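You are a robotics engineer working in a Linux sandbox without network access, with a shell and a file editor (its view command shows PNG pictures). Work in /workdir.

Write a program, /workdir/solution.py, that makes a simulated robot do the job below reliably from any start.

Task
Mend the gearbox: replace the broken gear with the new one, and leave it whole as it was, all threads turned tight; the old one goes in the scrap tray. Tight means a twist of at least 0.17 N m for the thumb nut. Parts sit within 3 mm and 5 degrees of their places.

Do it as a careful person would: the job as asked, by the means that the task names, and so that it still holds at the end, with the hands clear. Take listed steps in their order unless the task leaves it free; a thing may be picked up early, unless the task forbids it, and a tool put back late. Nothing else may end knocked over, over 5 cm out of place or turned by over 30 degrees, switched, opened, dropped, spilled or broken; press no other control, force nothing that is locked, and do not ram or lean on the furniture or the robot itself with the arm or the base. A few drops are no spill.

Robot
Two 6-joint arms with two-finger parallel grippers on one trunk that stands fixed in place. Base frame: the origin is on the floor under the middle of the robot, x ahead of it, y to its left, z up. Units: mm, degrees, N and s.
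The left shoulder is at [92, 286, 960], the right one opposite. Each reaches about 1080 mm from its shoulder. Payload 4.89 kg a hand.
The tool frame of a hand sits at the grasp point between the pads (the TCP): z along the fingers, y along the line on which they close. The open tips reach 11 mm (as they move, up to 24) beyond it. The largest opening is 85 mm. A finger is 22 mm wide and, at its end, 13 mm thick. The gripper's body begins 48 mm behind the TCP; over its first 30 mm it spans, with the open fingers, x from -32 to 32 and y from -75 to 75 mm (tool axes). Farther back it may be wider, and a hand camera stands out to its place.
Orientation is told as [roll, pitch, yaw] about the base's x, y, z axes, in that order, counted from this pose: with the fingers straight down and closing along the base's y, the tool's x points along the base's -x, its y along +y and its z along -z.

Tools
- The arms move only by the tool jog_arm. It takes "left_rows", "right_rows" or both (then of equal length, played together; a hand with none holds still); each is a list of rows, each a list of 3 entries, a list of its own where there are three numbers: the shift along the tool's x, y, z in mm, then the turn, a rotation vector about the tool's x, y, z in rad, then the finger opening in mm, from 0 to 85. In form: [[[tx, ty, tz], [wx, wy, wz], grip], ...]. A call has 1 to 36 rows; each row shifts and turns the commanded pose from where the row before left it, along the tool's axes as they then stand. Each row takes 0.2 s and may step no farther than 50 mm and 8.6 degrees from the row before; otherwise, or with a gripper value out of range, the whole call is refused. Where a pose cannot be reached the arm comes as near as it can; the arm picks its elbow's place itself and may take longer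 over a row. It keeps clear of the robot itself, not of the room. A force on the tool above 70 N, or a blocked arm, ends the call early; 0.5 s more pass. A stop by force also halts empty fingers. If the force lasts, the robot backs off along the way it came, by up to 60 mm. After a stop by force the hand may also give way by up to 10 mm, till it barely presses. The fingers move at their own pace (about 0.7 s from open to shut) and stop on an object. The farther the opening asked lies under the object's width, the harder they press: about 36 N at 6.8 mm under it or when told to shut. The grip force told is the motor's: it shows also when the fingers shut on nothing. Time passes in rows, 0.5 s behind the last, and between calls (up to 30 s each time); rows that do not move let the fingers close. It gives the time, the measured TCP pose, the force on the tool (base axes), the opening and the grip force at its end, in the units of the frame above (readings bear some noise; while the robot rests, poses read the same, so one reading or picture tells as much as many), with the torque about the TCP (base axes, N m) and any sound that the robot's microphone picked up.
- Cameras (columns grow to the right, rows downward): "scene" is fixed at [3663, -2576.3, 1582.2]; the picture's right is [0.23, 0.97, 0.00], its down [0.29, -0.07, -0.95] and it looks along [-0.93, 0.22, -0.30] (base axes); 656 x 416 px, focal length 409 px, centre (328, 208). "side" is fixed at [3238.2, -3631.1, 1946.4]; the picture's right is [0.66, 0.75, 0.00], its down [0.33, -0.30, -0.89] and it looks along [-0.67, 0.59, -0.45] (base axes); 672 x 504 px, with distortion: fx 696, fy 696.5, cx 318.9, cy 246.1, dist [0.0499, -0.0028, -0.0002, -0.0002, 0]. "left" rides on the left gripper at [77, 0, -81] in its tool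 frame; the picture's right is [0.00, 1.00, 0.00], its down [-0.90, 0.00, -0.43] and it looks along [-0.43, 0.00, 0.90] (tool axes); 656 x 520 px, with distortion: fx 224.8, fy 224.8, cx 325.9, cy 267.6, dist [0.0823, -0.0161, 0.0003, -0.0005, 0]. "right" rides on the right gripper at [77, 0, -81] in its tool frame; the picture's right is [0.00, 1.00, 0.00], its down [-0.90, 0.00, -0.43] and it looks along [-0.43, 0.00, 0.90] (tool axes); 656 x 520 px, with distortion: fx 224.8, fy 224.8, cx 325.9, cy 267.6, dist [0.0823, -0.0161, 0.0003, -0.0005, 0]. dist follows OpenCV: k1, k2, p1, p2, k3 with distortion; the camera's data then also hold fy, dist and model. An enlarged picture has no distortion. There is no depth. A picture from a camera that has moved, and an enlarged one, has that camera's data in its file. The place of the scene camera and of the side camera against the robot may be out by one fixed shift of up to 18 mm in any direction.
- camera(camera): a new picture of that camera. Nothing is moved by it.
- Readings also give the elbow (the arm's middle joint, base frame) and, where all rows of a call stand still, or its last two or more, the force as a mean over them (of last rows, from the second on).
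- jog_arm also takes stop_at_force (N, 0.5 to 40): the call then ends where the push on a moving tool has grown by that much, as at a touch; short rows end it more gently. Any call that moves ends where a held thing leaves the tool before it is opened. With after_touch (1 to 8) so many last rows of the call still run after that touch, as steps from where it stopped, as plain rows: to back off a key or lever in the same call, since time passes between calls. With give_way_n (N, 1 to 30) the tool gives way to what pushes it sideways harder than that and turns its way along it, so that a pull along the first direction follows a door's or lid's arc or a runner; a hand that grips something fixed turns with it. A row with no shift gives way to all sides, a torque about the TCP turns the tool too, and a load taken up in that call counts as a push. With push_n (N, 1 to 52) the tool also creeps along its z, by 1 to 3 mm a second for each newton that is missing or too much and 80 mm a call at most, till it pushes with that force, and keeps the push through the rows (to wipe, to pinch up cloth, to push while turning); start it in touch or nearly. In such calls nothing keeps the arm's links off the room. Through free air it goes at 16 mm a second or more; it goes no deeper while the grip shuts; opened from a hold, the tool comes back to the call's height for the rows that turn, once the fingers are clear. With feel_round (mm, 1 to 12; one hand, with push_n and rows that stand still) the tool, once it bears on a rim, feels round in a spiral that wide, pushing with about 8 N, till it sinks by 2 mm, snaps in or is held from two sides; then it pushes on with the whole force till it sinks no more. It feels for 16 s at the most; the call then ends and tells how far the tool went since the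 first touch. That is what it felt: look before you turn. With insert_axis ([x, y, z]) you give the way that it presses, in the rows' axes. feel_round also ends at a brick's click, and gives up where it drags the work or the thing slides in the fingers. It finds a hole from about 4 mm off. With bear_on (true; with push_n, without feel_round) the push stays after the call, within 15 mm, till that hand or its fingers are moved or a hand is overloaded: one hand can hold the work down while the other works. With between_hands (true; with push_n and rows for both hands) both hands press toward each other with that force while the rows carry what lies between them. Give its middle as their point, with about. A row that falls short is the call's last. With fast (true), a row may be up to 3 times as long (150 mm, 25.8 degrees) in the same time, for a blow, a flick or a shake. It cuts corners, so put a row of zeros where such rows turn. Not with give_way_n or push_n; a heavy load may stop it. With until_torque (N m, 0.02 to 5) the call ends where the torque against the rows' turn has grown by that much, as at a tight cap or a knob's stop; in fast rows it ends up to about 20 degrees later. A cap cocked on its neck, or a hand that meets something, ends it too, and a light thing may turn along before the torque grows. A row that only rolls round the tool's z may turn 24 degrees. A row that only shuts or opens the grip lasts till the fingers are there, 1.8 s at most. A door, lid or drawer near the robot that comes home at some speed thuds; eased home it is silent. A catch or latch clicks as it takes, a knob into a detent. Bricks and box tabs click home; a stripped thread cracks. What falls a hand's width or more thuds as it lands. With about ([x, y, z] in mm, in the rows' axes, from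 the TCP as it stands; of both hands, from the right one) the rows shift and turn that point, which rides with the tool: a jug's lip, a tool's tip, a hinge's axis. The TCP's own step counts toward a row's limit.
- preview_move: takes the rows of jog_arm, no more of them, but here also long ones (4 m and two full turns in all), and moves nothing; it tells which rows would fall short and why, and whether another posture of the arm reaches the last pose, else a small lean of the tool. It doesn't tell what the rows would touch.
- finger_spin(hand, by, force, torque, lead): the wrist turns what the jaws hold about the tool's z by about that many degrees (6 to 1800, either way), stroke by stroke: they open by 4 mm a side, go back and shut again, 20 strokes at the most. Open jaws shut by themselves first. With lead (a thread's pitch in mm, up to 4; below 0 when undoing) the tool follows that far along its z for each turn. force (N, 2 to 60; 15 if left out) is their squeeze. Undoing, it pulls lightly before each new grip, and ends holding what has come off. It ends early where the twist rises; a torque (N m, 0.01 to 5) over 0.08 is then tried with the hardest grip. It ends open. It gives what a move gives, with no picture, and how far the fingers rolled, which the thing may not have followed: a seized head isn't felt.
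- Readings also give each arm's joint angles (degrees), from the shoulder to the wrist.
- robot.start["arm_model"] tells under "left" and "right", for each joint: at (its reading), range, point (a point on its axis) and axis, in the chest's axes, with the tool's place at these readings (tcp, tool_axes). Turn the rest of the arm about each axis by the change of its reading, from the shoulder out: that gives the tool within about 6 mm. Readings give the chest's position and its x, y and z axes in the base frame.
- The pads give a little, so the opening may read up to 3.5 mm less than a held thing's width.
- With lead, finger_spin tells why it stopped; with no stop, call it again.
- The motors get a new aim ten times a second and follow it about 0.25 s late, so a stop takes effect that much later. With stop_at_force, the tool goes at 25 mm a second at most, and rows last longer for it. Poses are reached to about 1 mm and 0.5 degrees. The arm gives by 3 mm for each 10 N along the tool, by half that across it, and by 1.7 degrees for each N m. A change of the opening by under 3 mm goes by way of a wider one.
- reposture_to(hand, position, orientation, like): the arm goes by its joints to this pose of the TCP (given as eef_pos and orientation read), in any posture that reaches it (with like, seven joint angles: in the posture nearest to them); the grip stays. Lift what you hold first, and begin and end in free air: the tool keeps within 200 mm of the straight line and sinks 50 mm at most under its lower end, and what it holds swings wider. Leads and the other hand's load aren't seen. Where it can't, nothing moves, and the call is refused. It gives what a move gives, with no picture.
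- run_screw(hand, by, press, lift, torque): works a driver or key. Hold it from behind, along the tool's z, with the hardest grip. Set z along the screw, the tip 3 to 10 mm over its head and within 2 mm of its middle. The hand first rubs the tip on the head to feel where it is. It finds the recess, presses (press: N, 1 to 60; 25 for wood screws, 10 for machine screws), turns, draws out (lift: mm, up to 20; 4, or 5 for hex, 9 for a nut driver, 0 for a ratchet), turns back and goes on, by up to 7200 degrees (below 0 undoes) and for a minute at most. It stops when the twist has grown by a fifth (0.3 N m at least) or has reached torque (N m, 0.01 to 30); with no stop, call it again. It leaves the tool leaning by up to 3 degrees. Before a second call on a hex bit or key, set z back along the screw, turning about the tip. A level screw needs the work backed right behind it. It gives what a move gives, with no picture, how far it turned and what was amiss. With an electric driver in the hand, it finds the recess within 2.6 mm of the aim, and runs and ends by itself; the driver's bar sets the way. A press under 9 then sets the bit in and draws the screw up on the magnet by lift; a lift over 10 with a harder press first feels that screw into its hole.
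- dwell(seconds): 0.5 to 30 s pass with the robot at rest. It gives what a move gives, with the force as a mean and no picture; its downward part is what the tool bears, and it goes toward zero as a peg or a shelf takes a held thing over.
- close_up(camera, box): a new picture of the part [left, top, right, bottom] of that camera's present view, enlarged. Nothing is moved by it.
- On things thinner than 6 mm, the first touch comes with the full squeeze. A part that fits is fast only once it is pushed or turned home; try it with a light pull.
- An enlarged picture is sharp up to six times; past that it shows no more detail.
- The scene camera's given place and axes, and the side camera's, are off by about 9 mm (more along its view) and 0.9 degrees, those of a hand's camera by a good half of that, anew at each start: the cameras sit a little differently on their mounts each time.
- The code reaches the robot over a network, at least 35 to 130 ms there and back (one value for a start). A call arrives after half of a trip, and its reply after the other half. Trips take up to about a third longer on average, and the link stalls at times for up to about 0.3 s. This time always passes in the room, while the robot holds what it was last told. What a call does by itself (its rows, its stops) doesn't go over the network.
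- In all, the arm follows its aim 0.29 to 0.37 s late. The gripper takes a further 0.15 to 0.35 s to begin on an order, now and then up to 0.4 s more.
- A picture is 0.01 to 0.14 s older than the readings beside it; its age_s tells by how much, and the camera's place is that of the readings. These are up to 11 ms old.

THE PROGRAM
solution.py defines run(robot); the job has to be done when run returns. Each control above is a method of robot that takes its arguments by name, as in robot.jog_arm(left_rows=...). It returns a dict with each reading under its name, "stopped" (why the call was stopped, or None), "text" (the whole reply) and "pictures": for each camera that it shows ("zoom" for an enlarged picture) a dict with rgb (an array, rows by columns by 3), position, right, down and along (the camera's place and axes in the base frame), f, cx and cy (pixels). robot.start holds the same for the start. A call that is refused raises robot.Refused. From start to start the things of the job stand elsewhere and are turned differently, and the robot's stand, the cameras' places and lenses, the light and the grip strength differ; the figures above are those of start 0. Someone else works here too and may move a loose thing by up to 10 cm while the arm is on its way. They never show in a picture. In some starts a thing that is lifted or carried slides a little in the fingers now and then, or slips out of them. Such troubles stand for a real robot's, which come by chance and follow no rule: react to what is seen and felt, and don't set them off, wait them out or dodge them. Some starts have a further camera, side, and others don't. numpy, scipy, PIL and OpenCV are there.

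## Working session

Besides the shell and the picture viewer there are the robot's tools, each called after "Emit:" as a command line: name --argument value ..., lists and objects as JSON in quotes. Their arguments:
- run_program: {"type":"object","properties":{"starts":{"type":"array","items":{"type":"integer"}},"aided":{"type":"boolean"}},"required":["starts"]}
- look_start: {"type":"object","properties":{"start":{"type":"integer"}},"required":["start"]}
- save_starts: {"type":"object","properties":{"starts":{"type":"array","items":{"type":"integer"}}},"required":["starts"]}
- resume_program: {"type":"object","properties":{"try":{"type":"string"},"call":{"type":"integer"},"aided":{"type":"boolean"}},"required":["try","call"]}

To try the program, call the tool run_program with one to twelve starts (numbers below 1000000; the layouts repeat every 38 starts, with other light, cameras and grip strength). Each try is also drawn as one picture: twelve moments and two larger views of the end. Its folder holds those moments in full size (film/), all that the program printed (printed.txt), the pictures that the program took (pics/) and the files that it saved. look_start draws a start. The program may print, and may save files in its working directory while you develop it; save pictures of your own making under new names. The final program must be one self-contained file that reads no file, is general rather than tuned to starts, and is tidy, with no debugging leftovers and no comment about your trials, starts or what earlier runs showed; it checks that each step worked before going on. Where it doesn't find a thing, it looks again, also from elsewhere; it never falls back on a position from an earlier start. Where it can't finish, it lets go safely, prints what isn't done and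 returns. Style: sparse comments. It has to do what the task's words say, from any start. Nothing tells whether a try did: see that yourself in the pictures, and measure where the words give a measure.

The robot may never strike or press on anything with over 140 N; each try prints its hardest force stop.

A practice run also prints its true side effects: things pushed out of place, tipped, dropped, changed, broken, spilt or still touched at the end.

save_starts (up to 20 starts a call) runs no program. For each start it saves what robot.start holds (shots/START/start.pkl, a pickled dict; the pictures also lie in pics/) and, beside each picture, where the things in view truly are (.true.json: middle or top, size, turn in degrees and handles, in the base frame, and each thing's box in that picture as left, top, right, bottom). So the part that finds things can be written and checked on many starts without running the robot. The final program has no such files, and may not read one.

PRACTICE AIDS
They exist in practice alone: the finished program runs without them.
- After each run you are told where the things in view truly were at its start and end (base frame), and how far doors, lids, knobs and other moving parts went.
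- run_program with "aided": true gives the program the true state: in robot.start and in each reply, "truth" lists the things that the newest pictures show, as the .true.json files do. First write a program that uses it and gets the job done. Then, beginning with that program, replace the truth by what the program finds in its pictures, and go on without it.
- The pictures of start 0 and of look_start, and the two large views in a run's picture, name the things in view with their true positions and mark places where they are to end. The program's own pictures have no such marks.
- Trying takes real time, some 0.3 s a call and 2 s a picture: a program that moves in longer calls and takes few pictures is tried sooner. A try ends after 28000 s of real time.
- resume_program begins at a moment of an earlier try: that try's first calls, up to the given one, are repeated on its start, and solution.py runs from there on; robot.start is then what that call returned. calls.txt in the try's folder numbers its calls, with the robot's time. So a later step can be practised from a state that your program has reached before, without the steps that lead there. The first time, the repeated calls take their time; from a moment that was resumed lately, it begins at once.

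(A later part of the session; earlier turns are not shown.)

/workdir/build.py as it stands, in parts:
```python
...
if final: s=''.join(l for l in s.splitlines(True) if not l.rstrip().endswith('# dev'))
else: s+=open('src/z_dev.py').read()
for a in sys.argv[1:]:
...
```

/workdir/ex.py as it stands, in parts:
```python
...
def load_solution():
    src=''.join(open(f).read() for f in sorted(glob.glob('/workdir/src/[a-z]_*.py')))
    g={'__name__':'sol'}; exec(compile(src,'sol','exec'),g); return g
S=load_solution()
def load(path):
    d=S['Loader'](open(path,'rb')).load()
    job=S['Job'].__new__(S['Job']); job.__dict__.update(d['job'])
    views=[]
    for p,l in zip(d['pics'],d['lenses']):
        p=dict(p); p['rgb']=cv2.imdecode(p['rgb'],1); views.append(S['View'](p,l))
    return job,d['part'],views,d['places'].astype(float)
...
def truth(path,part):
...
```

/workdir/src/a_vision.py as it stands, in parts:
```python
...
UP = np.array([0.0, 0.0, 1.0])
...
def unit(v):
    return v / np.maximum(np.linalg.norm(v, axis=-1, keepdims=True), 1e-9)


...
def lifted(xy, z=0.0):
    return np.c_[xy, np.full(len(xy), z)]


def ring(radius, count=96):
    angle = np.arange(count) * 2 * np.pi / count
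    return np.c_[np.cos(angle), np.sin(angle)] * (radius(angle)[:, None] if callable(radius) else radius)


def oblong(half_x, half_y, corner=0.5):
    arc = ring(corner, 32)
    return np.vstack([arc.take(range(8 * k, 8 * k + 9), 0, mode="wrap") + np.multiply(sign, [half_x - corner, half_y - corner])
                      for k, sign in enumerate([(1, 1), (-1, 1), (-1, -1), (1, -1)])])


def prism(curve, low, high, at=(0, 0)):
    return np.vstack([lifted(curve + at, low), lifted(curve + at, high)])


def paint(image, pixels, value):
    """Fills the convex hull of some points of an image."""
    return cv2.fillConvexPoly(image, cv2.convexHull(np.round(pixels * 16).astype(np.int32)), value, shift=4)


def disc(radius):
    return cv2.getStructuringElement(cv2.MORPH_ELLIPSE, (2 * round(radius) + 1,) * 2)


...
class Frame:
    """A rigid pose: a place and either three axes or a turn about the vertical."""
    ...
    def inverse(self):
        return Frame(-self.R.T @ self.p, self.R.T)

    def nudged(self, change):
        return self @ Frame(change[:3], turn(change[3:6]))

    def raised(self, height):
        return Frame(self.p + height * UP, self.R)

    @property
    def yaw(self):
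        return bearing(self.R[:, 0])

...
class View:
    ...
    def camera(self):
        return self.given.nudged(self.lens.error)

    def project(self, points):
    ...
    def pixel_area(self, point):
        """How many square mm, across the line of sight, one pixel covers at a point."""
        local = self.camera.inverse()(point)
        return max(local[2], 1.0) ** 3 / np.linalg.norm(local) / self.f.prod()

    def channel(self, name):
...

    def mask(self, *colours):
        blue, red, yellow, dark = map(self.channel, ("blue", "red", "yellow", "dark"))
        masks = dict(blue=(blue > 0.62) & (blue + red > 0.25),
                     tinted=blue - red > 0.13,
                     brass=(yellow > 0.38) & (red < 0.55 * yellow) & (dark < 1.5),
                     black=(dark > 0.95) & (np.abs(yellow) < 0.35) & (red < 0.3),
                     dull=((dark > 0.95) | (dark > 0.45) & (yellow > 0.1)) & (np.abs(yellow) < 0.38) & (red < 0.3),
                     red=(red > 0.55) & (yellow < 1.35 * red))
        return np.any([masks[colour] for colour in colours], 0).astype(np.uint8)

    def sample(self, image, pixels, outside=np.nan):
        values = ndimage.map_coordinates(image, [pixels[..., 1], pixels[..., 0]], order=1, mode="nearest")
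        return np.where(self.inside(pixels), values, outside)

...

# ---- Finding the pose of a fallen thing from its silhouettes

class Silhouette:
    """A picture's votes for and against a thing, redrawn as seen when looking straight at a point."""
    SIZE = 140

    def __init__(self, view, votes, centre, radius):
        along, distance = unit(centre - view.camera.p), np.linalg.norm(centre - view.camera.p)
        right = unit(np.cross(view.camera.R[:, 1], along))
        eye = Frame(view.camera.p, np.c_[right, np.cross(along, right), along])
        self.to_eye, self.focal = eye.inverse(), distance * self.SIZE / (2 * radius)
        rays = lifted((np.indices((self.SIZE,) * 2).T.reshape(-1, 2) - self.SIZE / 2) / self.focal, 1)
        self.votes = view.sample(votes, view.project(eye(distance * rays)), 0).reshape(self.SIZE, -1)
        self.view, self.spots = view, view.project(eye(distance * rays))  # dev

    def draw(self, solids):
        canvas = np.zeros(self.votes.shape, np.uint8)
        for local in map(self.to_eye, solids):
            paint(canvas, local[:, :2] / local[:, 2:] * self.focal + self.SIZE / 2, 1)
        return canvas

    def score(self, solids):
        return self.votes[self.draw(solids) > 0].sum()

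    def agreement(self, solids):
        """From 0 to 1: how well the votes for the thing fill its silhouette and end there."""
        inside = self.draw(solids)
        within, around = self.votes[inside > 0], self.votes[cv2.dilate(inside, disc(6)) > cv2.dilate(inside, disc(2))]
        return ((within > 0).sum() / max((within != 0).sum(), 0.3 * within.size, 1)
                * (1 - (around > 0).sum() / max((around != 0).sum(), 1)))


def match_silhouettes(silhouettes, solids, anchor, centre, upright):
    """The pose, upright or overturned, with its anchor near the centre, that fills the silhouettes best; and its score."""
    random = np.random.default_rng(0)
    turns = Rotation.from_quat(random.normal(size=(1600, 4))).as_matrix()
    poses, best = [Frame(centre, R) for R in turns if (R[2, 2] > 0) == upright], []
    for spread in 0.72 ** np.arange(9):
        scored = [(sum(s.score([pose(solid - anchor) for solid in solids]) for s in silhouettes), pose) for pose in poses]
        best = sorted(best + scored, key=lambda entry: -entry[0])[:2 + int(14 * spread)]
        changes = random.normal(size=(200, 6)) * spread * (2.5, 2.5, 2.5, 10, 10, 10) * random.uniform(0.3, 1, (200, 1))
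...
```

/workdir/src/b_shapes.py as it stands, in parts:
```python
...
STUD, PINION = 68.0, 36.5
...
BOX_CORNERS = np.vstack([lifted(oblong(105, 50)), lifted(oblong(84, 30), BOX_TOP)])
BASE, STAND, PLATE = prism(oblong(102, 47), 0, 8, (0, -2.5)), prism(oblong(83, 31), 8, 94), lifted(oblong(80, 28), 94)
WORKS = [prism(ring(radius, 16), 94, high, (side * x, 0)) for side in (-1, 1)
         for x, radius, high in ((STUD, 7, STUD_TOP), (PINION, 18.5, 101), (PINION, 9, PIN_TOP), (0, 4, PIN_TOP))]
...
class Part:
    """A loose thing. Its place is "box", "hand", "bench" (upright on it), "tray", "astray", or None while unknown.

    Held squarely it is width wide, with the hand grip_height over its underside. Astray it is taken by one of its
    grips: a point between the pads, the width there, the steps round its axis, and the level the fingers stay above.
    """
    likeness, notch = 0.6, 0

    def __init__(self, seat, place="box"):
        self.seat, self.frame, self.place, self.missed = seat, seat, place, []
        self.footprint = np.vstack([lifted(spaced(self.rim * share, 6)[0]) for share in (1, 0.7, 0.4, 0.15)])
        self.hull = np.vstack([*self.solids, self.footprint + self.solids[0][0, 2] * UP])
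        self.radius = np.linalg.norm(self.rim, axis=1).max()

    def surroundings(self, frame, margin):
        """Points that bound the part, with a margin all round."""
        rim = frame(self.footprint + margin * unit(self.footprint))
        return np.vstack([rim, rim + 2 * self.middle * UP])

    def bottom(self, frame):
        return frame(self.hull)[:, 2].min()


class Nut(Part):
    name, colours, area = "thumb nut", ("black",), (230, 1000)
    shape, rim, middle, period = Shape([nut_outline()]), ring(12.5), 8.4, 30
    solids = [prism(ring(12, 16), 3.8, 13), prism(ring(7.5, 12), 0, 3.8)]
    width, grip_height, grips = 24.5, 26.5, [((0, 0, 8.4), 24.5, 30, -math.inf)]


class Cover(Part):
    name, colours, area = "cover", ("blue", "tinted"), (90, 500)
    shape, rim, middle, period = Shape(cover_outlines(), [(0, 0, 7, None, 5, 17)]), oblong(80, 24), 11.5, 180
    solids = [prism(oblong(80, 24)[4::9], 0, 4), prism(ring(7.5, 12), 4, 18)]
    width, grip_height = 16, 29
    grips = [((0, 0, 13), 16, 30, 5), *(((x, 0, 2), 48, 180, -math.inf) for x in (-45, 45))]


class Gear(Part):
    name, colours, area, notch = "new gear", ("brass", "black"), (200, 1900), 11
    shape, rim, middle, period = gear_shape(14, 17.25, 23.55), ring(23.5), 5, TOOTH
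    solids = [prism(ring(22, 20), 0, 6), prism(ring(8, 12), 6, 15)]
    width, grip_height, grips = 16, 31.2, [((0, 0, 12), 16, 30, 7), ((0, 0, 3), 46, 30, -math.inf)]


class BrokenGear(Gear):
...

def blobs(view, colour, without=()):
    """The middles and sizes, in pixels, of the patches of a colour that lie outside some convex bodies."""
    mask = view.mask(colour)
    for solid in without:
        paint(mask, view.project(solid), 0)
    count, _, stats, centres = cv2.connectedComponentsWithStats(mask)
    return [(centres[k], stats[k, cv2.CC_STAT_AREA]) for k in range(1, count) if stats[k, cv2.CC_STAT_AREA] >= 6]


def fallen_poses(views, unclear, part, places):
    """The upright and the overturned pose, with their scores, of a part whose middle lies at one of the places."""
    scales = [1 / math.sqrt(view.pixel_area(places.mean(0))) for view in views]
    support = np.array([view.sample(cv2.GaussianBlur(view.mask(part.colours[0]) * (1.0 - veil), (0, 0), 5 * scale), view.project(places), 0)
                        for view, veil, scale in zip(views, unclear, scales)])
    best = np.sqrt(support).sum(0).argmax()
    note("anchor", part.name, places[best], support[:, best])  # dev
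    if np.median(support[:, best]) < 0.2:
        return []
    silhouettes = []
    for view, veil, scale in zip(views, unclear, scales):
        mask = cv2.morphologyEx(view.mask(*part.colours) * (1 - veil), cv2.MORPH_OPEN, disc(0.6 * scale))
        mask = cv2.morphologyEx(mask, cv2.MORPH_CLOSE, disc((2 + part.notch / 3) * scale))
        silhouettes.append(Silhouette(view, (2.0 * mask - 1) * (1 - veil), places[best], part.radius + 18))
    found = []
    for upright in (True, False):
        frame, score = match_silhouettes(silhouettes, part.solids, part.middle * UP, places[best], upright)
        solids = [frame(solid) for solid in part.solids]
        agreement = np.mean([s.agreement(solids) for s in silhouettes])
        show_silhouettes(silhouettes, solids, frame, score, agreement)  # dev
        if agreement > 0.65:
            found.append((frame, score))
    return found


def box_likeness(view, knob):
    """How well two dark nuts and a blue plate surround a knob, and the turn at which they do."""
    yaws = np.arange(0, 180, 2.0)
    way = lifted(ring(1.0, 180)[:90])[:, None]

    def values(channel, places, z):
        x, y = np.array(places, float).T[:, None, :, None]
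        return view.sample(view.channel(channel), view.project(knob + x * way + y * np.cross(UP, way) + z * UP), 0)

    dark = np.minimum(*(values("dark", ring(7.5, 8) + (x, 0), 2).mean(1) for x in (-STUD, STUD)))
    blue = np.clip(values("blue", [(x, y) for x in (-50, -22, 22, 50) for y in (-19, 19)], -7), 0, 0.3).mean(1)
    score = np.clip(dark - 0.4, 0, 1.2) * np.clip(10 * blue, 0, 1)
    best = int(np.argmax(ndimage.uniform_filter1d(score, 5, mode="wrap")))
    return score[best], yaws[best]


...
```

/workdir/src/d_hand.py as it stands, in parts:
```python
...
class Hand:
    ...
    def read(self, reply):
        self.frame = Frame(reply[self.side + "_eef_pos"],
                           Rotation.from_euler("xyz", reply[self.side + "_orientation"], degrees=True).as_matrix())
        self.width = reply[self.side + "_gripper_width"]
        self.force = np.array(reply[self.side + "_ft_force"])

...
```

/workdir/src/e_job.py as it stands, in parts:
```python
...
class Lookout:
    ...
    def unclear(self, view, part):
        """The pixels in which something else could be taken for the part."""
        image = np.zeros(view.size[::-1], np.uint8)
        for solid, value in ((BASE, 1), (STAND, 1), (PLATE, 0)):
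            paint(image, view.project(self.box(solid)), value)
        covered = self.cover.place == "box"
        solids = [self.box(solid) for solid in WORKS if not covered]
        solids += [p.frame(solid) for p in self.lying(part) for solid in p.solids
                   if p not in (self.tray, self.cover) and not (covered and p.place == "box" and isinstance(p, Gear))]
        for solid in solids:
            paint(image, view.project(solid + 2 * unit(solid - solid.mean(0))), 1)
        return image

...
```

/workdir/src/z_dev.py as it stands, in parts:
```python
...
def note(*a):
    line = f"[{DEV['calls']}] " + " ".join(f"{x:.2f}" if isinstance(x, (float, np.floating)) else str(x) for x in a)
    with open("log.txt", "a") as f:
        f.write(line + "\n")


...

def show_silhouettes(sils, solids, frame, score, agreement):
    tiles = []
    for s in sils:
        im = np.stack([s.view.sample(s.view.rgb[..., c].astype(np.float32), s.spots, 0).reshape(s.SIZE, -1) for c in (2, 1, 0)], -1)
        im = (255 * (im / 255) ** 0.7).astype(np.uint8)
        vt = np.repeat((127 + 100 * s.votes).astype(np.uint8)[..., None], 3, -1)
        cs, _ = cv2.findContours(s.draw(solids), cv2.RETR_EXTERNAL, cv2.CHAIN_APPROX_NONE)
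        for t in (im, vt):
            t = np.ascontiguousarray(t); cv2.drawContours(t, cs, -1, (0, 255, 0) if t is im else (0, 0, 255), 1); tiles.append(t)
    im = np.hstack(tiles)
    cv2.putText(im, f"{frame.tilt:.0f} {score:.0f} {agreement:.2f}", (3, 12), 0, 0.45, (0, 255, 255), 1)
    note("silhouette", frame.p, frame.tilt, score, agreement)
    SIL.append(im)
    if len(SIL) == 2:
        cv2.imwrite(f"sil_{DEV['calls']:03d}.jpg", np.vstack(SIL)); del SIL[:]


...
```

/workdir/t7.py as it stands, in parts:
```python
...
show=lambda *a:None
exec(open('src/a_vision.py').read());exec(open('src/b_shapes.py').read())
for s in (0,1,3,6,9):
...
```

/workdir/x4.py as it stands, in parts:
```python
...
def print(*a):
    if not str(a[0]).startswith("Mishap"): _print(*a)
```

View /workdir/v/a.png

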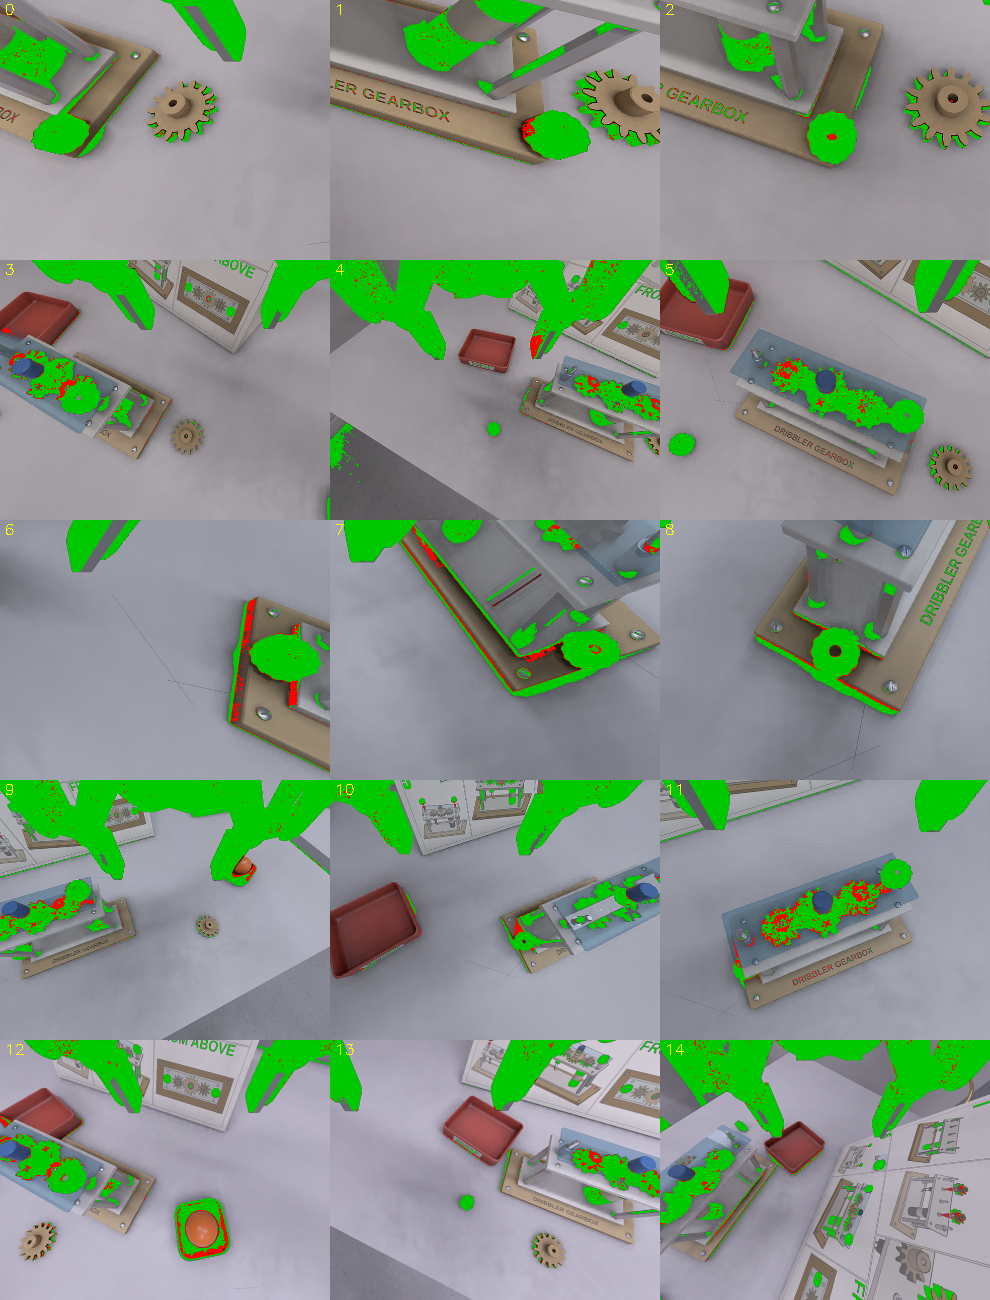

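```bash
cd /workdir && cp -r src src_020 && python - <<'EOF'
import re
def sub(f,a,b):
    s=open(f).read(); assert s.count(a)==1,(f,a,s.count(a)); open(f,'w').write(s.replace(a,b))
A='src/a_vision.py'
sub(A,'''    def raised(self, height):
        return Frame(self.p + height * UP, self.R)
''','''    def raised(self, height):
        return Frame(self.p + height * UP, self.R)

    def backed(self, distance):
        return Frame(self(distance * UP), self.R)
''')
sub(A,'''    def mask(self, *colours):''','''    def mask(self, *colours, shade=0.8):''')
sub(A,'''black=(dark > 0.95) & (np.abs(yellow) < 0.35) & (red < 0.3),
                     dull=((dark > 0.95) | (dark''','''black=(dark > shade) & (blue - red < 0.2) & (yellow < 0.26) & (red < 0.16),
                     dull=((dark > shade + 0.1) | (dark''')
s=open(A).read(); i=s.index('# ---- Finding the pose of a fallen thing')
s=s[:i]+'''# ---- Finding the pose of a fallen thing from its silhouettes

class Silhouette:
    """A picture's votes for and against a part, and for its mark, redrawn as seen when looking straight at a point."""
    SIZE = 140

    def __init__(self, view, votes, part, centre):
        along, distance = unit(centre - view.camera.p), np.linalg.norm(centre - view.camera.p)
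        right = unit(np.cross(view.camera.R[:, 1], along))
        eye, scale = Frame(view.camera.p, np.c_[right, np.cross(along, right), along]), self.SIZE / (2 * part.radius + 36)
        self.part, self.to_eye, self.focal = part, eye.inverse(), distance * scale
        points = eye(distance * lifted((np.indices((self.SIZE,) * 2).T.reshape(-1, 2) - self.SIZE / 2) / self.focal, 1))
        self.votes, level = ((view.sample(image, view.project(points), 0) * ~view.veil(points)).reshape(self.SIZE, -1)
                             for image in (votes, view.channel(part.mark_channel)))
        spots = cv2.morphologyEx(level, cv2.MORPH_TOPHAT, disc(1.5 * part.mark_radius * scale))
        self.marks = 150 * scale ** 2 * np.tanh(cv2.GaussianBlur(spots, (0, 0), 0.3 * part.mark_radius * scale) / 0.4)
        self.view, self.spots = view, view.project(points)  # dev

    def pixels(self, local):
        return local[..., :2] / local[..., 2:] * self.focal + self.SIZE / 2

    def draw(self, frame):
        canvas, local = np.zeros(self.votes.shape, np.uint8), self.to_eye @ frame
        for solid in self.part.solids:
            paint(canvas, self.pixels(local(solid)), 1)
        return canvas

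    def score(self, frame):
        local = self.to_eye @ frame
        mark = local(self.part.mark_heights[int(local.R[2, 2] < 0)] * UP)
        x, y = np.clip(self.pixels(mark).round().astype(int), 0, self.SIZE - 1)
        return self.votes[self.draw(frame) > 0].sum() + self.marks[y, x] * min(2 * abs(local.R[2, 2]), 1)

    def agreement(self, frame):
        """From 0 to 1: how well the votes for the part fill its silhouette and end there."""
        inside = self.draw(frame)
        within, around = self.votes[inside > 0], self.votes[cv2.dilate(inside, disc(6)) > cv2.dilate(inside, disc(2))]
        return ((within > 0).sum() / max((within != 0).sum(), 0.3 * within.size, 1)
                * (1 - (around > 0).sum() / max((around != 0).sum(), 1)))


def match_silhouettes(silhouettes, part, centre, opposite):
    """The pose of a part, its middle near the centre and its axis opposite to a given one, that scores best; and the score."""
    random, origin = np.random.default_rng(0), Frame(-part.middle * UP)
    turns = Rotation.from_quat(random.normal(size=(1400, 4))).as_matrix()
    poses, best = [Frame(centre, R) for R in turns if R[:, 2] @ opposite <= 0], []
    for spread in 0.72 ** np.arange(9):
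        scored = [(sum(s.score(pose @ origin) for s in silhouettes), pose) for pose in poses]
        best = sorted(best + scored, key=lambda entry: -entry[0])[:2 + int(14 * spread)]
        changes = random.normal(size=(200, 6)) * spread * (2.5, 2.5, 2.5, 10, 10, 10) * random.uniform(0.3, 1, (200, 1))
        poses = [best[k % len(best)][1].nudged(change) for k, change in enumerate(changes)]
    return best[0][1] @ origin, best[0][0]
'''
open(A,'w').write(s)

B='src/b_shapes.py'
sub(B,'''BASE, STAND, PLATE = prism(oblong(102, 47), 0, 8, (0, -2.5)), prism(oblong(83, 31), 8, 94), lifted(oblong(80, 28), 94)
''','''BASE, STAND, PLATE = prism(oblong(102, 47), 0, 8, (0, -2.5)), prism(oblong(81, 29), 8, 94), lifted(oblong(80, 28), 94)
MOTORS = [prism(ring(15, 16), 14, 88, (x, 0)) for x in (-PINION, PINION)]
''')
sub(B,'''    grips: a point between the pads, the width there, the steps round its axis, and the level the fingers stay above.
    """
    likeness, notch = 0.6, 0
''','''    grips: a point between the pads, the width there, the steps round its axis, and the level the fingers stay above.
    Its mark, a bore or a knob, tells its underside from its top. Let go at a tilt under rights_itself, it falls upright.
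    """
    likeness, notch, rights_itself = 0.6, 0, 75
    mark_channel, mark_radius = "dark", 2.8
''')
sub(B,'''    width, grip_height, grips = 24.5, 26.5, [((0, 0, 8.4), 24.5, 30, -math.inf)]
''','''    width, grip_height, grips = 24.5, 26.5, [((0, 0, 8.4), 24.5, 30, -math.inf)]
    mark_heights, rights_itself = (0, 13), 45
''')
sub(B,'''    grips = [((0, 0, 13), 16, 30, 5), *(((x, 0, 2), 48, 180, -math.inf) for x in (-45, 45))]
''','''    grips = [((0, 0, 13), 16, 30, 5), *(((x, 0, 2), 48, 180, -math.inf) for x in (-45, 45))]
    mark_channel, mark_radius, mark_heights = "blue", 10, (11, 11)
''')
sub(B,'''"new gear", ("brass", "black")''','''"new gear", ("brass", "dull")''')
sub(B,'''((0, 0, 3), 46, 30, -math.inf)]
''','''((0, 0, 3), 46, 30, -math.inf)]
    mark_heights = (0, 15)
''')
sub(B,'''def blobs(view, colour, without=()):
    """The middles and sizes, in pixels, of the patches of a colour that lie outside some convex bodies."""
    mask = view.mask(colour)
''','''def blobs(view, colour, without=(), shade=0.8):
    """The middles and sizes, in pixels, of the patches of a colour that lie outside some convex bodies."""
    mask = view.mask(colour, shade=shade)
''')
s=open(B).read(); i=s.index('def fallen_poses'); j=s.index('def box_likeness')
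s=s[:i]+'''def fallen_poses(views, unclear, part, places):
    """The likely poses, one way up and the other, with their scores, of a part whose middle lies at one of the places."""
    scales = [1 / math.sqrt(view.pixel_area(places.mean(0))) for view in views]
    masks = [cv2.morphologyEx(view.mask(part.colours[0]) * (1 - veil), cv2.MORPH_OPEN, disc(1.2 * scale))
             for view, veil, scale in zip(views, unclear, scales)]
    support = np.array([view.sample(cv2.GaussianBlur(mask * 1.0, (0, 0), 5 * scale), view.project(places), 0) * ~view.veil(places)
                        for view, mask, scale in zip(views, masks, scales)])
    best = np.sqrt(support).sum(0).argmax()
    note("anchor", part.name, places[best], support[:, best])  # dev
    if np.median(support[:, best]) < 0.2:
        return []
    silhouettes = []
    for view, veil, scale in zip(views, unclear, scales):
        mask = cv2.morphologyEx(view.mask(*part.colours) * (1 - veil), cv2.MORPH_OPEN, disc(part.speck * scale))
        mask = cv2.morphologyEx(mask, cv2.MORPH_CLOSE, disc(part.notch * scale))
        silhouettes.append(Silhouette(view, (2.0 * mask - 1) * (1 - veil), part, places[best]))
    found, axis = [], np.zeros(3)
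    for _ in range(2):
        frame, score = match_silhouettes(silhouettes, part, places[best], axis)
        axis, agreement = frame.R[:, 2], np.mean([s.agreement(frame) for s in silhouettes])
        show_silhouettes(silhouettes, frame, score, agreement)  # dev
        if agreement > 0.65:
            found.append((frame, score))
    return found


'''+s[j:]
open(B,'w').write(s)
sub(B,'likeness, notch, rights_itself = 0.6, 0, 75','likeness, speck, notch, rights_itself = 0.6, 2, 2, 75')
sub(B,'''    name, colours, area, notch = "new gear", ("brass", "dull"), (200, 1900), 11''','''    name, colours, area, speck, notch = "new gear", ("brass", "dull"), (200, 1900), 0.6, 5.7''')
Z='src/z_dev.py'
sub(Z,'def show_silhouettes(sils, solids, frame, score, agreement):','def show_silhouettes(sils, frame, score, agreement):')
sub(Z,'s.draw(solids)','s.draw(frame)')
sub(Z,'vt = np.repeat((127 + 100 * s.votes).astype(np.uint8)[..., None], 3, -1)','vt = np.repeat((127 + 100 * s.votes).astype(np.uint8)[..., None], 3, -1); vt[..., 0] = np.clip(vt[..., 0] - 200 * s.marks / max(s.marks.max(), 1), 0, 255)')
E='src/e_job.py'
sub(E,'''        for solid, value in ((BASE, 1), (STAND, 1), (PLATE, 0)):
            paint(image, view.project(self.box(solid)), value)
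''','''        for solid in MOTORS if isinstance(part, Nut) else (BASE, STAND):
            paint(image, view.project(self.box(solid)), 1)
        paint(image, view.project(self.box(PLATE)), 0)
''')
EOF
cat > ex6.py <<'EOF'
from ex import *
os.makedirs('v/ex',exist_ok=True)
notes=[]
S['note']=lambda *a: notes.append(a)
for f in sys.argv[1:]:
    job,part,views,places=load(f)
    if not views: continue
    T=[t for t in truth(f,part) if np.linalg.norm(places-np.array(t[0]),axis=1).min()<10]
    S['DEV']['calls']=int(f[-7:-4]); del notes[:]
    t=time.time(); os.chdir('v/ex')
    found=S['fallen_poses'](views,[job.unclear(v,part) for v in views],part,places); os.chdir('../..')
    h={'thumb nut':6.5,'cover':9}.get(part.name,7.5)
    out=' | '.join(f"{(S['Frame'](fr.p,fr.R)([0,0,h])-T[0][0]).round(1) if T else fr.p.round()} t{fr.tilt:.0f} s{sc:.0f}" for fr,sc in sorted(found,key=lambda x:-x[1]))
    print(f[-14:-4],part.name[-3:],[t[2] for t in T],notes[0][3].round(1),out,[round(n[4],2) for n in notes[1:]],f'{time.time()-t:.1f}s')
EOF
python ex6.py runs/020*/exam_*.pkl
```

```text
4/exam_060 nut [180] [0.9 0.9 0.9] [-0.2 -0.1 -0. ] t179 s9505 | [-0.5 -0.2 -3.3] t4 s9338 [np.float64(0.98), np.float64(0.98)] 2.6s
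4/exam_080 nut [90] [0.9 0.9 0.9] [-0.5 -0.  -0.6] t91 s7820 | [ 0.  -1.5 -0.1] t88 s7315 [np.float64(0.88), np.float64(0.84)] 2.3s
4/exam_101 nut [0] [0.1 0.3 0.5]  [np.float64(0.18), np.float64(0.17)] 2.3s
4/exam_110 nut [0] [0.9 0.9 0.9] [-0.1 -0.7  1.7] t177 s9453 | [-0.1 -0.5 -1. ] t1 s9445 [np.float64(0.93), np.float64(0.96)] 2.4s
4/exam_131 nut [0] [0.9 0.9 0.9] [-0.1 -0.5 -0.8] t2 s9015 | [ 0.1 -0.3  2.3] t178 s8752 [np.float64(0.94), np.float64(0.93)] 2.6s
4/exam_137 nut [] [0.4 0.3 0.2]  [np.float64(0.15), np.float64(0.15)] 2.4s
4/exam_166 nut [] [1. 1. 1.]  [np.float64(0.24), np.float64(0.0)] 2.8s
4/exam_177 nut [0] [0.9 0.9 0.9] [-0.1 -0.5 -0.6] t1 s9027 | [-0.3 -0.5  2.7] t177 s8795 [np.float64(0.94), np.float64(0.93)] 3.9s
4/exam_183 nut [] [0.5 0.2 0.3]  [np.float64(0.2), np.float64(0.19)] 3.3s
4/exam_212 nut [] [1. 1. 1.]  [np.float64(0.0), np.float64(0.23)] 2.7s
8/exam_059 nut [0] [0.9 0.9 0.9] [-0.3  1.2 -1.6] t3 s9588 | [-0.6  1.1  1.4] t175 s9560 [np.float64(0.97), np.float64(0.94)] 2.7s
8/exam_081 nut [0] [0.9 0.9 0.9] [-1.3  0.7 -1.9] t3 s9597 | [-1.3  0.6  1.4] t175 s9589 [np.float64(0.96), np.float64(0.96)] 2.8s
8/exam_102 nut [0] [0.2 0.1 0.4]  [] 0.2s
8/exam_115 nut [90] [0.9 0.9 0.9] [-1.2  0.9 -1.1] t85 s7865 | [-1.7  2.7 -1.1] t95 s7311 [np.float64(0.92), np.float64(0.88)] 2.4s
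8/exam_136 nut [0] [0.9 0.9 0.9] [-0.6  0.2 -2. ] t6 s9666 | [-1.   0.1  1.1] t173 s9617 [np.float64(0.96), np.float64(0.95)] 2.5s
8/exam_158 nut [0] [0.  0.3 0.4]  [np.float64(0.11), np.float64(0.11)] 2.3s
8/exam_167 nut [90] [0.9 0.9 0.8] [-0.3  1.6 -0.9] t90 s7688 | [-2.6 -0.2 -0.9] t97 s7095 [np.float64(0.89), np.float64(0.85)] 2.3s
8/exam_188 nut [0] [0.9 0.9 0.9] [-1.1  0.6 -1.9] t3 s9602 | [-1.4  0.5  1.3] t175 s9550 [np.float64(0.97), np.float64(0.98)] 2.4s
8/exam_210 nut [90] [0.6 0.9 0.9] [-0.2  0.7 -1.4] t93 s6754 | [-1.9 -0.7 -1.9] t93 s6233 [np.float64(0.79), np.float64(0.82)] 2.3s
8/exam_231 nut [180] [0.9 0.9 0.9] [-0.4  1.6 -0.3] t178 s9404 | [-0.7  1.7 -3.6] t10 s9108 [np.float64(0.98), np.float64(0.97)] 2.5s
8/exam_256 nut [0] [0.1 0.4 0.3]  [np.float64(0.13), np.float64(0.12)] 2.5s
8/exam_270 nut [90] [0.9 0.8 0.8] [-1.1  0.8 -1.4] t90 s7644 | [-0.1 -0.5 -1. ] t106 s7181 [np.float64(0.89), np.float64(0.73)] 2.5s
8/exam_291 nut [0] [0.2 0.2 0.5]  [] 0.2s
8/exam_300 nut [180] [0.9 0.9 0.9] [-0.5  1.3 -0.5] t179 s9396 | [-0.7  1.4 -3.6] t6 s9127 [np.float64(0.97), np.float64(0.96)] 2.5s
8/exam_323 nut [0] [0.2 0.2 0.5]  [] 0.1s
8/exam_337 nut [90] [0.9 0.6 0.8] [-1.2  1.  -1.4] t91 s6594 | [ 1.4  0.  -1.8] t84 s6029 [np.float64(0.83), np.float64(0.79)] 2.7s
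8/exam_359 nut [0] [0.9 0.9 0.9] [-1.2  0.7 -1.7] t5 s9730 | [-1.5  0.7  1.2] t174 s9663 [np.float64(0.96), np.float64(0.96)] 3.1s
8/exam_379 nut [] [0.4 0.3 0.4]  [np.float64(0.3), np.float64(0.29)] 2.8s
8/exam_398 nut [] [0.1 0.  0. ]  [] 0.3s
8/exam_413 nut [] [0.9 0.9 0.9]  [np.float64(0.44), np.float64(0.47)] 3.4s
8/exam_420 nut [] [0.  0.2 0. ]  [] 0.2s
8/exam_427 nut [] [0.5 0.5 0.5]  [np.float64(0.61), np.float64(0.59)] 2.4s
8/exam_433 nut [] [1. 1. 1.]  [np.float64(0.05), np.float64(0.13)] 3.4s
8/exam_440 nut [] [1. 1. 1.]  [np.float64(0.0), np.float64(0.0)] 3.0s
8/exam_447 nut [] [0.5 0.5 0.5]  [np.float64(0.38), np.float64(0.27)] 3.2s
8/exam_458 nut [] [0.4 0.1 0.5]  [np.float64(0.26), np.float64(0.21)] 3.2s
8/exam_477 nut [] [0. 0. 0.]  [] 0.3s
8/exam_491 nut [] [0.2 0.  0.1]  [] 0.3s
8/exam_498 nut [] [0.9 0.9 0.9]  [np.float64(0.43), np.float64(0.47)] 2.6s
8/exam_505 nut [] [0.  0.2 0. ]  [] 0.1s
8/exam_512 nut [] [0.7 0.7 0.7] [1121.  -17.  758.] t75 s5260 | [1134.  -18.  763.] t114 s5194 [np.float64(0.97), np.float64(0.96)] 2.6s
9/exam_056 nut [10] [0.9 0.9 0.8] [ 0.5  1.  -1.4] t7 s8853 | [0.3 0.9 1.9] t169 s8716 [np.float64(0.83), np.float64(0.84)] 2.8s
9/exam_062 nut [0] [0.3 0.3 0. ]  [np.float64(0.16), np.float64(0.16)] 2.6s
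9/exam_079 nut [] [0. 0. 0.]  [] 0.3s
9/exam_089 nut [] [0. 0. 0.]  [] 0.3s
9/exam_103 nut [] [0.8 0.8 0.8] [1131.    4.  768.] t107 s4596 | [1123.    3.  759.] t13 s4572 [np.float64(0.68), np.float64(0.68)] 2.6s
```

```bash
cd /workdir && cat > ex7.py <<'EOF'
from ex import *
os.makedirs('v/ex',exist_ok=True)
S['note']=lambda *a: None
ring,lifted=S['ring'],S['lifted']
for f in sys.argv[1:]:
    job,part,views,places=load(f)
    if not views or len(places)>3000: continue
    T=[t for t in truth(f,part) if np.linalg.norm(places-np.array(t[0]),axis=1).min()<10]
    if not T: continue
    os.chdir('v/ex')
    found=S['fallen_poses'](views,[job.unclear(v,part) for v in views],part,places); os.chdir('../..')
    fr=max(found,key=lambda x:x[1])[0]; out=[]
    for v in views:
        eye=S['unit'](fr.inverse()(v.camera.p)); z=13 if eye[2]>0 else 3.8
        vals=np.array([v.sample(v.channel('light'),v.project(fr(lifted(ring(r,24),z)))) for r in (6,7.5,9)])
        out.append(f"{eye[2]:5.2f} sd {vals.std():.3f} mad {np.abs(vals-np.median(vals)).mean():.3f} rad {np.abs(np.diff(vals,axis=0)).mean():.3f}")
    print(f[-14:-4],T[0][2],round(fr.tilt),' | '.join(out))
EOF
python ex7.py runs/020*/exam_*.pkl
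```

```text
4/exam_060 180 179 -0.64 sd 0.271 mad 0.193 rad 0.257 | -0.71 sd 0.386 mad 0.290 rad 0.369 | -0.65 sd 0.311 mad 0.214 rad 0.281
4/exam_080 90 91  0.46 sd 0.042 mad 0.032 rad 0.018 | -0.69 sd 0.269 mad 0.237 rad 0.243 | -0.18 sd 0.245 mad 0.208 rad 0.203
4/exam_110 0 177 -0.65 sd 0.029 mad 0.015 rad 0.018 | -0.66 sd 0.018 mad 0.015 rad 0.008 | -0.97 sd 0.017 mad 0.014 rad 0.007
4/exam_131 0 2  0.66 sd 0.008 mad 0.006 rad 0.007 |  0.65 sd 0.008 mad 0.006 rad 0.005 |  0.94 sd 0.021 mad 0.017 rad 0.012
4/exam_177 0 1  0.67 sd 0.010 mad 0.008 rad 0.006 |  0.66 sd 0.010 mad 0.008 rad 0.009 |  0.96 sd 0.038 mad 0.031 rad 0.012
8/exam_059 0 3  0.71 sd 0.017 mad 0.012 rad 0.010 |  0.64 sd 0.012 mad 0.011 rad 0.007 |  0.96 sd 0.016 mad 0.013 rad 0.008
8/exam_081 0 3  0.70 sd 0.017 mad 0.011 rad 0.008 |  0.64 sd 0.014 mad 0.012 rad 0.007 |  0.96 sd 0.016 mad 0.012 rad 0.009
8/exam_115 90 85 -0.42 sd 0.245 mad 0.212 rad 0.154 |  0.80 sd 0.091 mad 0.055 rad 0.033 |  0.28 sd 0.111 mad 0.083 rad 0.077
8/exam_136 0 6  0.69 sd 0.015 mad 0.009 rad 0.010 |  0.72 sd 0.029 mad 0.016 rad 0.016 |  0.75 sd 0.008 mad 0.006 rad 0.007
8/exam_167 90 90  0.78 sd 0.029 mad 0.018 rad 0.017 | -0.59 sd 0.256 mad 0.227 rad 0.225 |  0.15 sd 0.104 mad 0.086 rad 0.053
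8/exam_188 0 3  0.67 sd 0.005 mad 0.004 rad 0.006 |  0.69 sd 0.022 mad 0.014 rad 0.012 |  0.78 sd 0.009 mad 0.007 rad 0.007
8/exam_210 90 93 -0.00 sd 0.247 mad 0.211 rad 0.132 |  0.75 sd 0.057 mad 0.034 rad 0.024 | -0.49 sd 0.218 mad 0.183 rad 0.149
8/exam_231 180 178 -0.62 sd 0.255 mad 0.188 rad 0.226 | -0.63 sd 0.333 mad 0.248 rad 0.307 | -0.93 sd 0.117 mad 0.085 rad 0.122
8/exam_270 90 90 -0.74 sd 0.229 mad 0.186 rad 0.240 |  0.36 sd 0.053 mad 0.033 rad 0.024 |  0.27 sd 0.121 mad 0.098 rad 0.026
8/exam_300 180 179 -0.65 sd 0.242 mad 0.172 rad 0.226 | -0.61 sd 0.344 mad 0.258 rad 0.320 | -0.94 sd 0.168 mad 0.112 rad 0.168
8/exam_337 90 91 -0.77 sd 0.240 mad 0.200 rad 0.241 |  0.08 sd 0.158 mad 0.137 rad 0.062 |  0.44 sd 0.099 mad 0.072 rad 0.029
8/exam_359 0 5  0.70 sd 0.013 mad 0.008 rad 0.006 |  0.70 sd 0.019 mad 0.013 rad 0.012 |  0.74 sd 0.011 mad 0.009 rad 0.006
9/exam_056 10 7  0.72 sd 0.033 mad 0.027 rad 0.010 |  0.80 sd 0.042 mad 0.036 rad 0.012 |  0.96 sd 0.035 mad 0.029 rad 0.019
```

```bash
cd /workdir && cat > ed.py <<'EOF'
def sub(f,a,b):
    f='/workdir/src/'+f; s=open(f).read(); assert s.count(a)==1,(f,a,s.count(a)); open(f,'w').write(s.replace(a,b))
def between(f,a,b,new):
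    f='/workdir/src/'+f; s=open(f).read(); i=s.index(a); j=s.index(b,i) if b else len(s); open(f,'w').write(s[:i]+new+s[j:])
A,B,C,D,E,F,G,Z='a_vision.py','b_shapes.py','c_bench.py','d_hand.py','e_job.py','f_handling.py','g_job.py','z_dev.py'
EOF
python - <<'EOF'
from ed import *
between(A,'class Silhouette:','    def agreement','''class Silhouette:
    """A picture's votes for and against a part, redrawn as seen when looking straight at a point."""
    SIZE = 140

    def __init__(self, view, votes, part, centre):
        along, distance = unit(centre - view.camera.p), np.linalg.norm(centre - view.camera.p)
        right = unit(np.cross(view.camera.R[:, 1], along))
        eye = Frame(view.camera.p, np.c_[right, np.cross(along, right), along])
        self.solids, self.to_eye, self.focal = part.solids, eye.inverse(), distance * self.SIZE / (2 * part.radius + 36)
        points = eye(distance * lifted((np.indices((self.SIZE,) * 2).T.reshape(-1, 2) - self.SIZE / 2) / self.focal, 1))
        self.votes = (view.sample(votes, view.project(points), 0) * ~view.veil(points)).reshape(self.SIZE, -1)
        self.view, self.spots = view, view.project(points)  # dev

    def draw(self, frame):
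        canvas = np.zeros(self.votes.shape, np.uint8)
        for local in map(self.to_eye @ frame, self.solids):
            paint(canvas, local[:, :2] / local[:, 2:] * self.focal + self.SIZE / 2, 1)
        return canvas

    def score(self, frame):
        return self.votes[self.draw(frame) > 0].sum()

''')
sub(Z,'; vt[..., 0] = np.clip(vt[..., 0] - 200 * s.marks / max(s.marks.max(), 1), 0, 255)','')
sub(B,'''    Its mark, a bore or a knob, tells its underside from its top. Let go at a tilt under rights_itself, it falls upright.
''','''    Let go at a tilt under rights_itself, it falls upright.
''')
sub(B,'''    mark_channel, mark_radius = "dark", 2.8
''','')
sub(B,'''    mark_heights, rights_itself = (0, 13), 45
''','''    rights_itself, plain_face, boss_face = 45, 13, 3.8
''')
sub(B,'''    mark_channel, mark_radius, mark_heights = "blue", 10, (11, 11)
''','''
    def way_up(self, view, frame):
        return 2 * view.sample(view.mask("blue") * 1.0, view.project(frame(lifted(ring(3, 8), 12))), 0.5).mean() - 1
''')
sub(B,'''    mark_heights = (0, 15)
''','''    plain_face, boss_face = 0, 6
''')
sub(B,'''        return frame(self.hull)[:, 2].min()
''','''        return frame(self.hull)[:, 2].min()

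    def way_up(self, view, frame):
        """From -1 to 1: whether a picture shows the boss round the bore, or the plain face, just where the pose has it."""
        facing = unit(frame.inverse()(view.camera.p))[2] * np.sign(self.boss_face - self.plain_face)
        rings = np.array([lifted(ring(radius, 24), self.boss_face if facing > 0 else self.plain_face) for radius in (6.2, 7.7, 9.2)])
        roughness = np.abs(np.diff(view.sample(view.channel("light"), view.project(frame(rings)), 0), axis=0)).mean()
        return np.clip(roughness / 0.06 - 1, -1, 1) * np.sign(facing) * (abs(facing) > 0.35)
''')
sub(B,'''            found.append((frame, score))''','''            found.append((frame, score * (1 + 0.1 * np.mean([part.way_up(view, frame) for view in views]))))''')
EOF
python ex6.py runs/020*/exam_*.pkl | grep ' t[0-9]' | cut -c1-120
```

```text
4/exam_060 nut [180] [0.9 0.9 0.9] [-0.2 -0.3  0.1] t178 s7894 | [-0.4 -0.2 -3.7] t1 s6466 [np.float64(0.98), np.float64
4/exam_080 nut [90] [0.9 0.9 0.9] [-0.5 -0.1 -0.8] t91 s6559 | [ 0.3 -2.5 -0.8] t85 s5887 [np.float64(0.89), np.float64(
4/exam_110 nut [0] [0.9 0.9 0.9] [-0.1 -0.6 -1.2] t5 s7963 | [-0.4 -0.4  2.4] t176 s6745 [np.float64(0.94), np.float64(0
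4/exam_131 nut [0] [0.9 0.9 0.9] [-1.  -1.8  2.7] t136 s6807 | [-0.3  0.2  0.8] t54 s6316 [np.float64(0.85), np.float64(
4/exam_177 nut [0] [0.9 0.9 0.9] [-0.1 -0.4 -0.7] t1 s7247 | [-1.  -1.6  2.7] t137 s6802 [np.float64(0.92), np.float64(0
8/exam_059 nut [0] [0.9 0.9 0.9] [-0.2  1.1 -2.1] t7 s8086 | [-0.6  1.3  1.3] t175 s6931 [np.float64(0.97), np.float64(0
8/exam_081 nut [0] [0.9 0.9 0.9] [-1.2  0.8 -2.1] t4 s8128 | [-1.5  0.8  1.7] t175 s6870 [np.float64(0.97), np.float64(0
8/exam_115 nut [90] [0.9 0.9 0.9] [-1.3  0.9 -1.3] t87 s6563 | [-1.6  3.5 -1.3] t92 s5858 [np.float64(0.93), np.float64(
8/exam_136 nut [0] [0.9 0.9 0.9] [-0.6  0.1 -2.3] t7 s7879 | [-1.2  0.2  1.4] t174 s6921 [np.float64(0.96), np.float64(0
8/exam_167 nut [90] [0.9 0.9 0.8] [-0.4  1.8 -1.2] t91 s6561 | [-3.  -0.4 -1.2] t91 s5579 [np.float64(0.91), np.float64(
8/exam_188 nut [0] [0.9 0.9 0.9] [-1.   0.6 -2.3] t6 s7831 | [-1.4  0.4  1.6] t174 s6806 [np.float64(0.98), np.float64(0
8/exam_210 nut [90] [0.6 0.9 0.9] [-0.3  0.8 -1.5] t91 s5612 | [-2.2 -1.4 -2.2] t87 s4898 [np.float64(0.83), np.float64(
8/exam_231 nut [180] [0.9 0.9 0.9] [-0.5  1.6 -0.2] t178 s7920 | [-0.5  1.6 -4.1] t1 s6486 [np.float64(0.98), np.float64
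8/exam_270 nut [90] [0.9 0.8 0.8] [-0.9  0.8 -1.9] t94 s6347 | [ 0.2 -1.  -1.2] t85 s5698 [np.float64(0.93), np.float64(
8/exam_300 nut [180] [0.9 0.9 0.9] [-0.3  1.3 -0.5] t177 s7886 | [-0.6  1.4 -4.2] t2 s6446 [np.float64(0.97), np.float64
8/exam_337 nut [90] [0.9 0.6 0.8] [-1.1  0.8 -1.7] t93 s5511 | [ 1.1 -0.5 -1.5] t85 s4829 [np.float64(0.8), np.float64(0
8/exam_359 nut [0] [0.9 0.9 0.9] [-1.2  0.5 -2.3] t3 s8022 | [-1.5  0.6  1.7] t174 s6867 [np.float64(0.97), np.float64(0
8/exam_512 nut [] [0.7 0.7 0.7] [1121.  -17.  756.] t73 s3279 | [1136.  -18.  762.] t105 s3079 [np.float64(0.97), np.flo
9/exam_056 nut [10] [0.9 0.9 0.8] [ 0.6  1.  -1.1] t7 s7484 | [0.2 1.1 2.5] t174 s6417 [np.float64(0.83), np.float64(0.8
9/exam_103 nut [] [0.8 0.8 0.8] [1124.    1.  776.] t140 s2875 | [1114.    8.  768.] t65 s2842 [np.float64(0.75), np.flo
```

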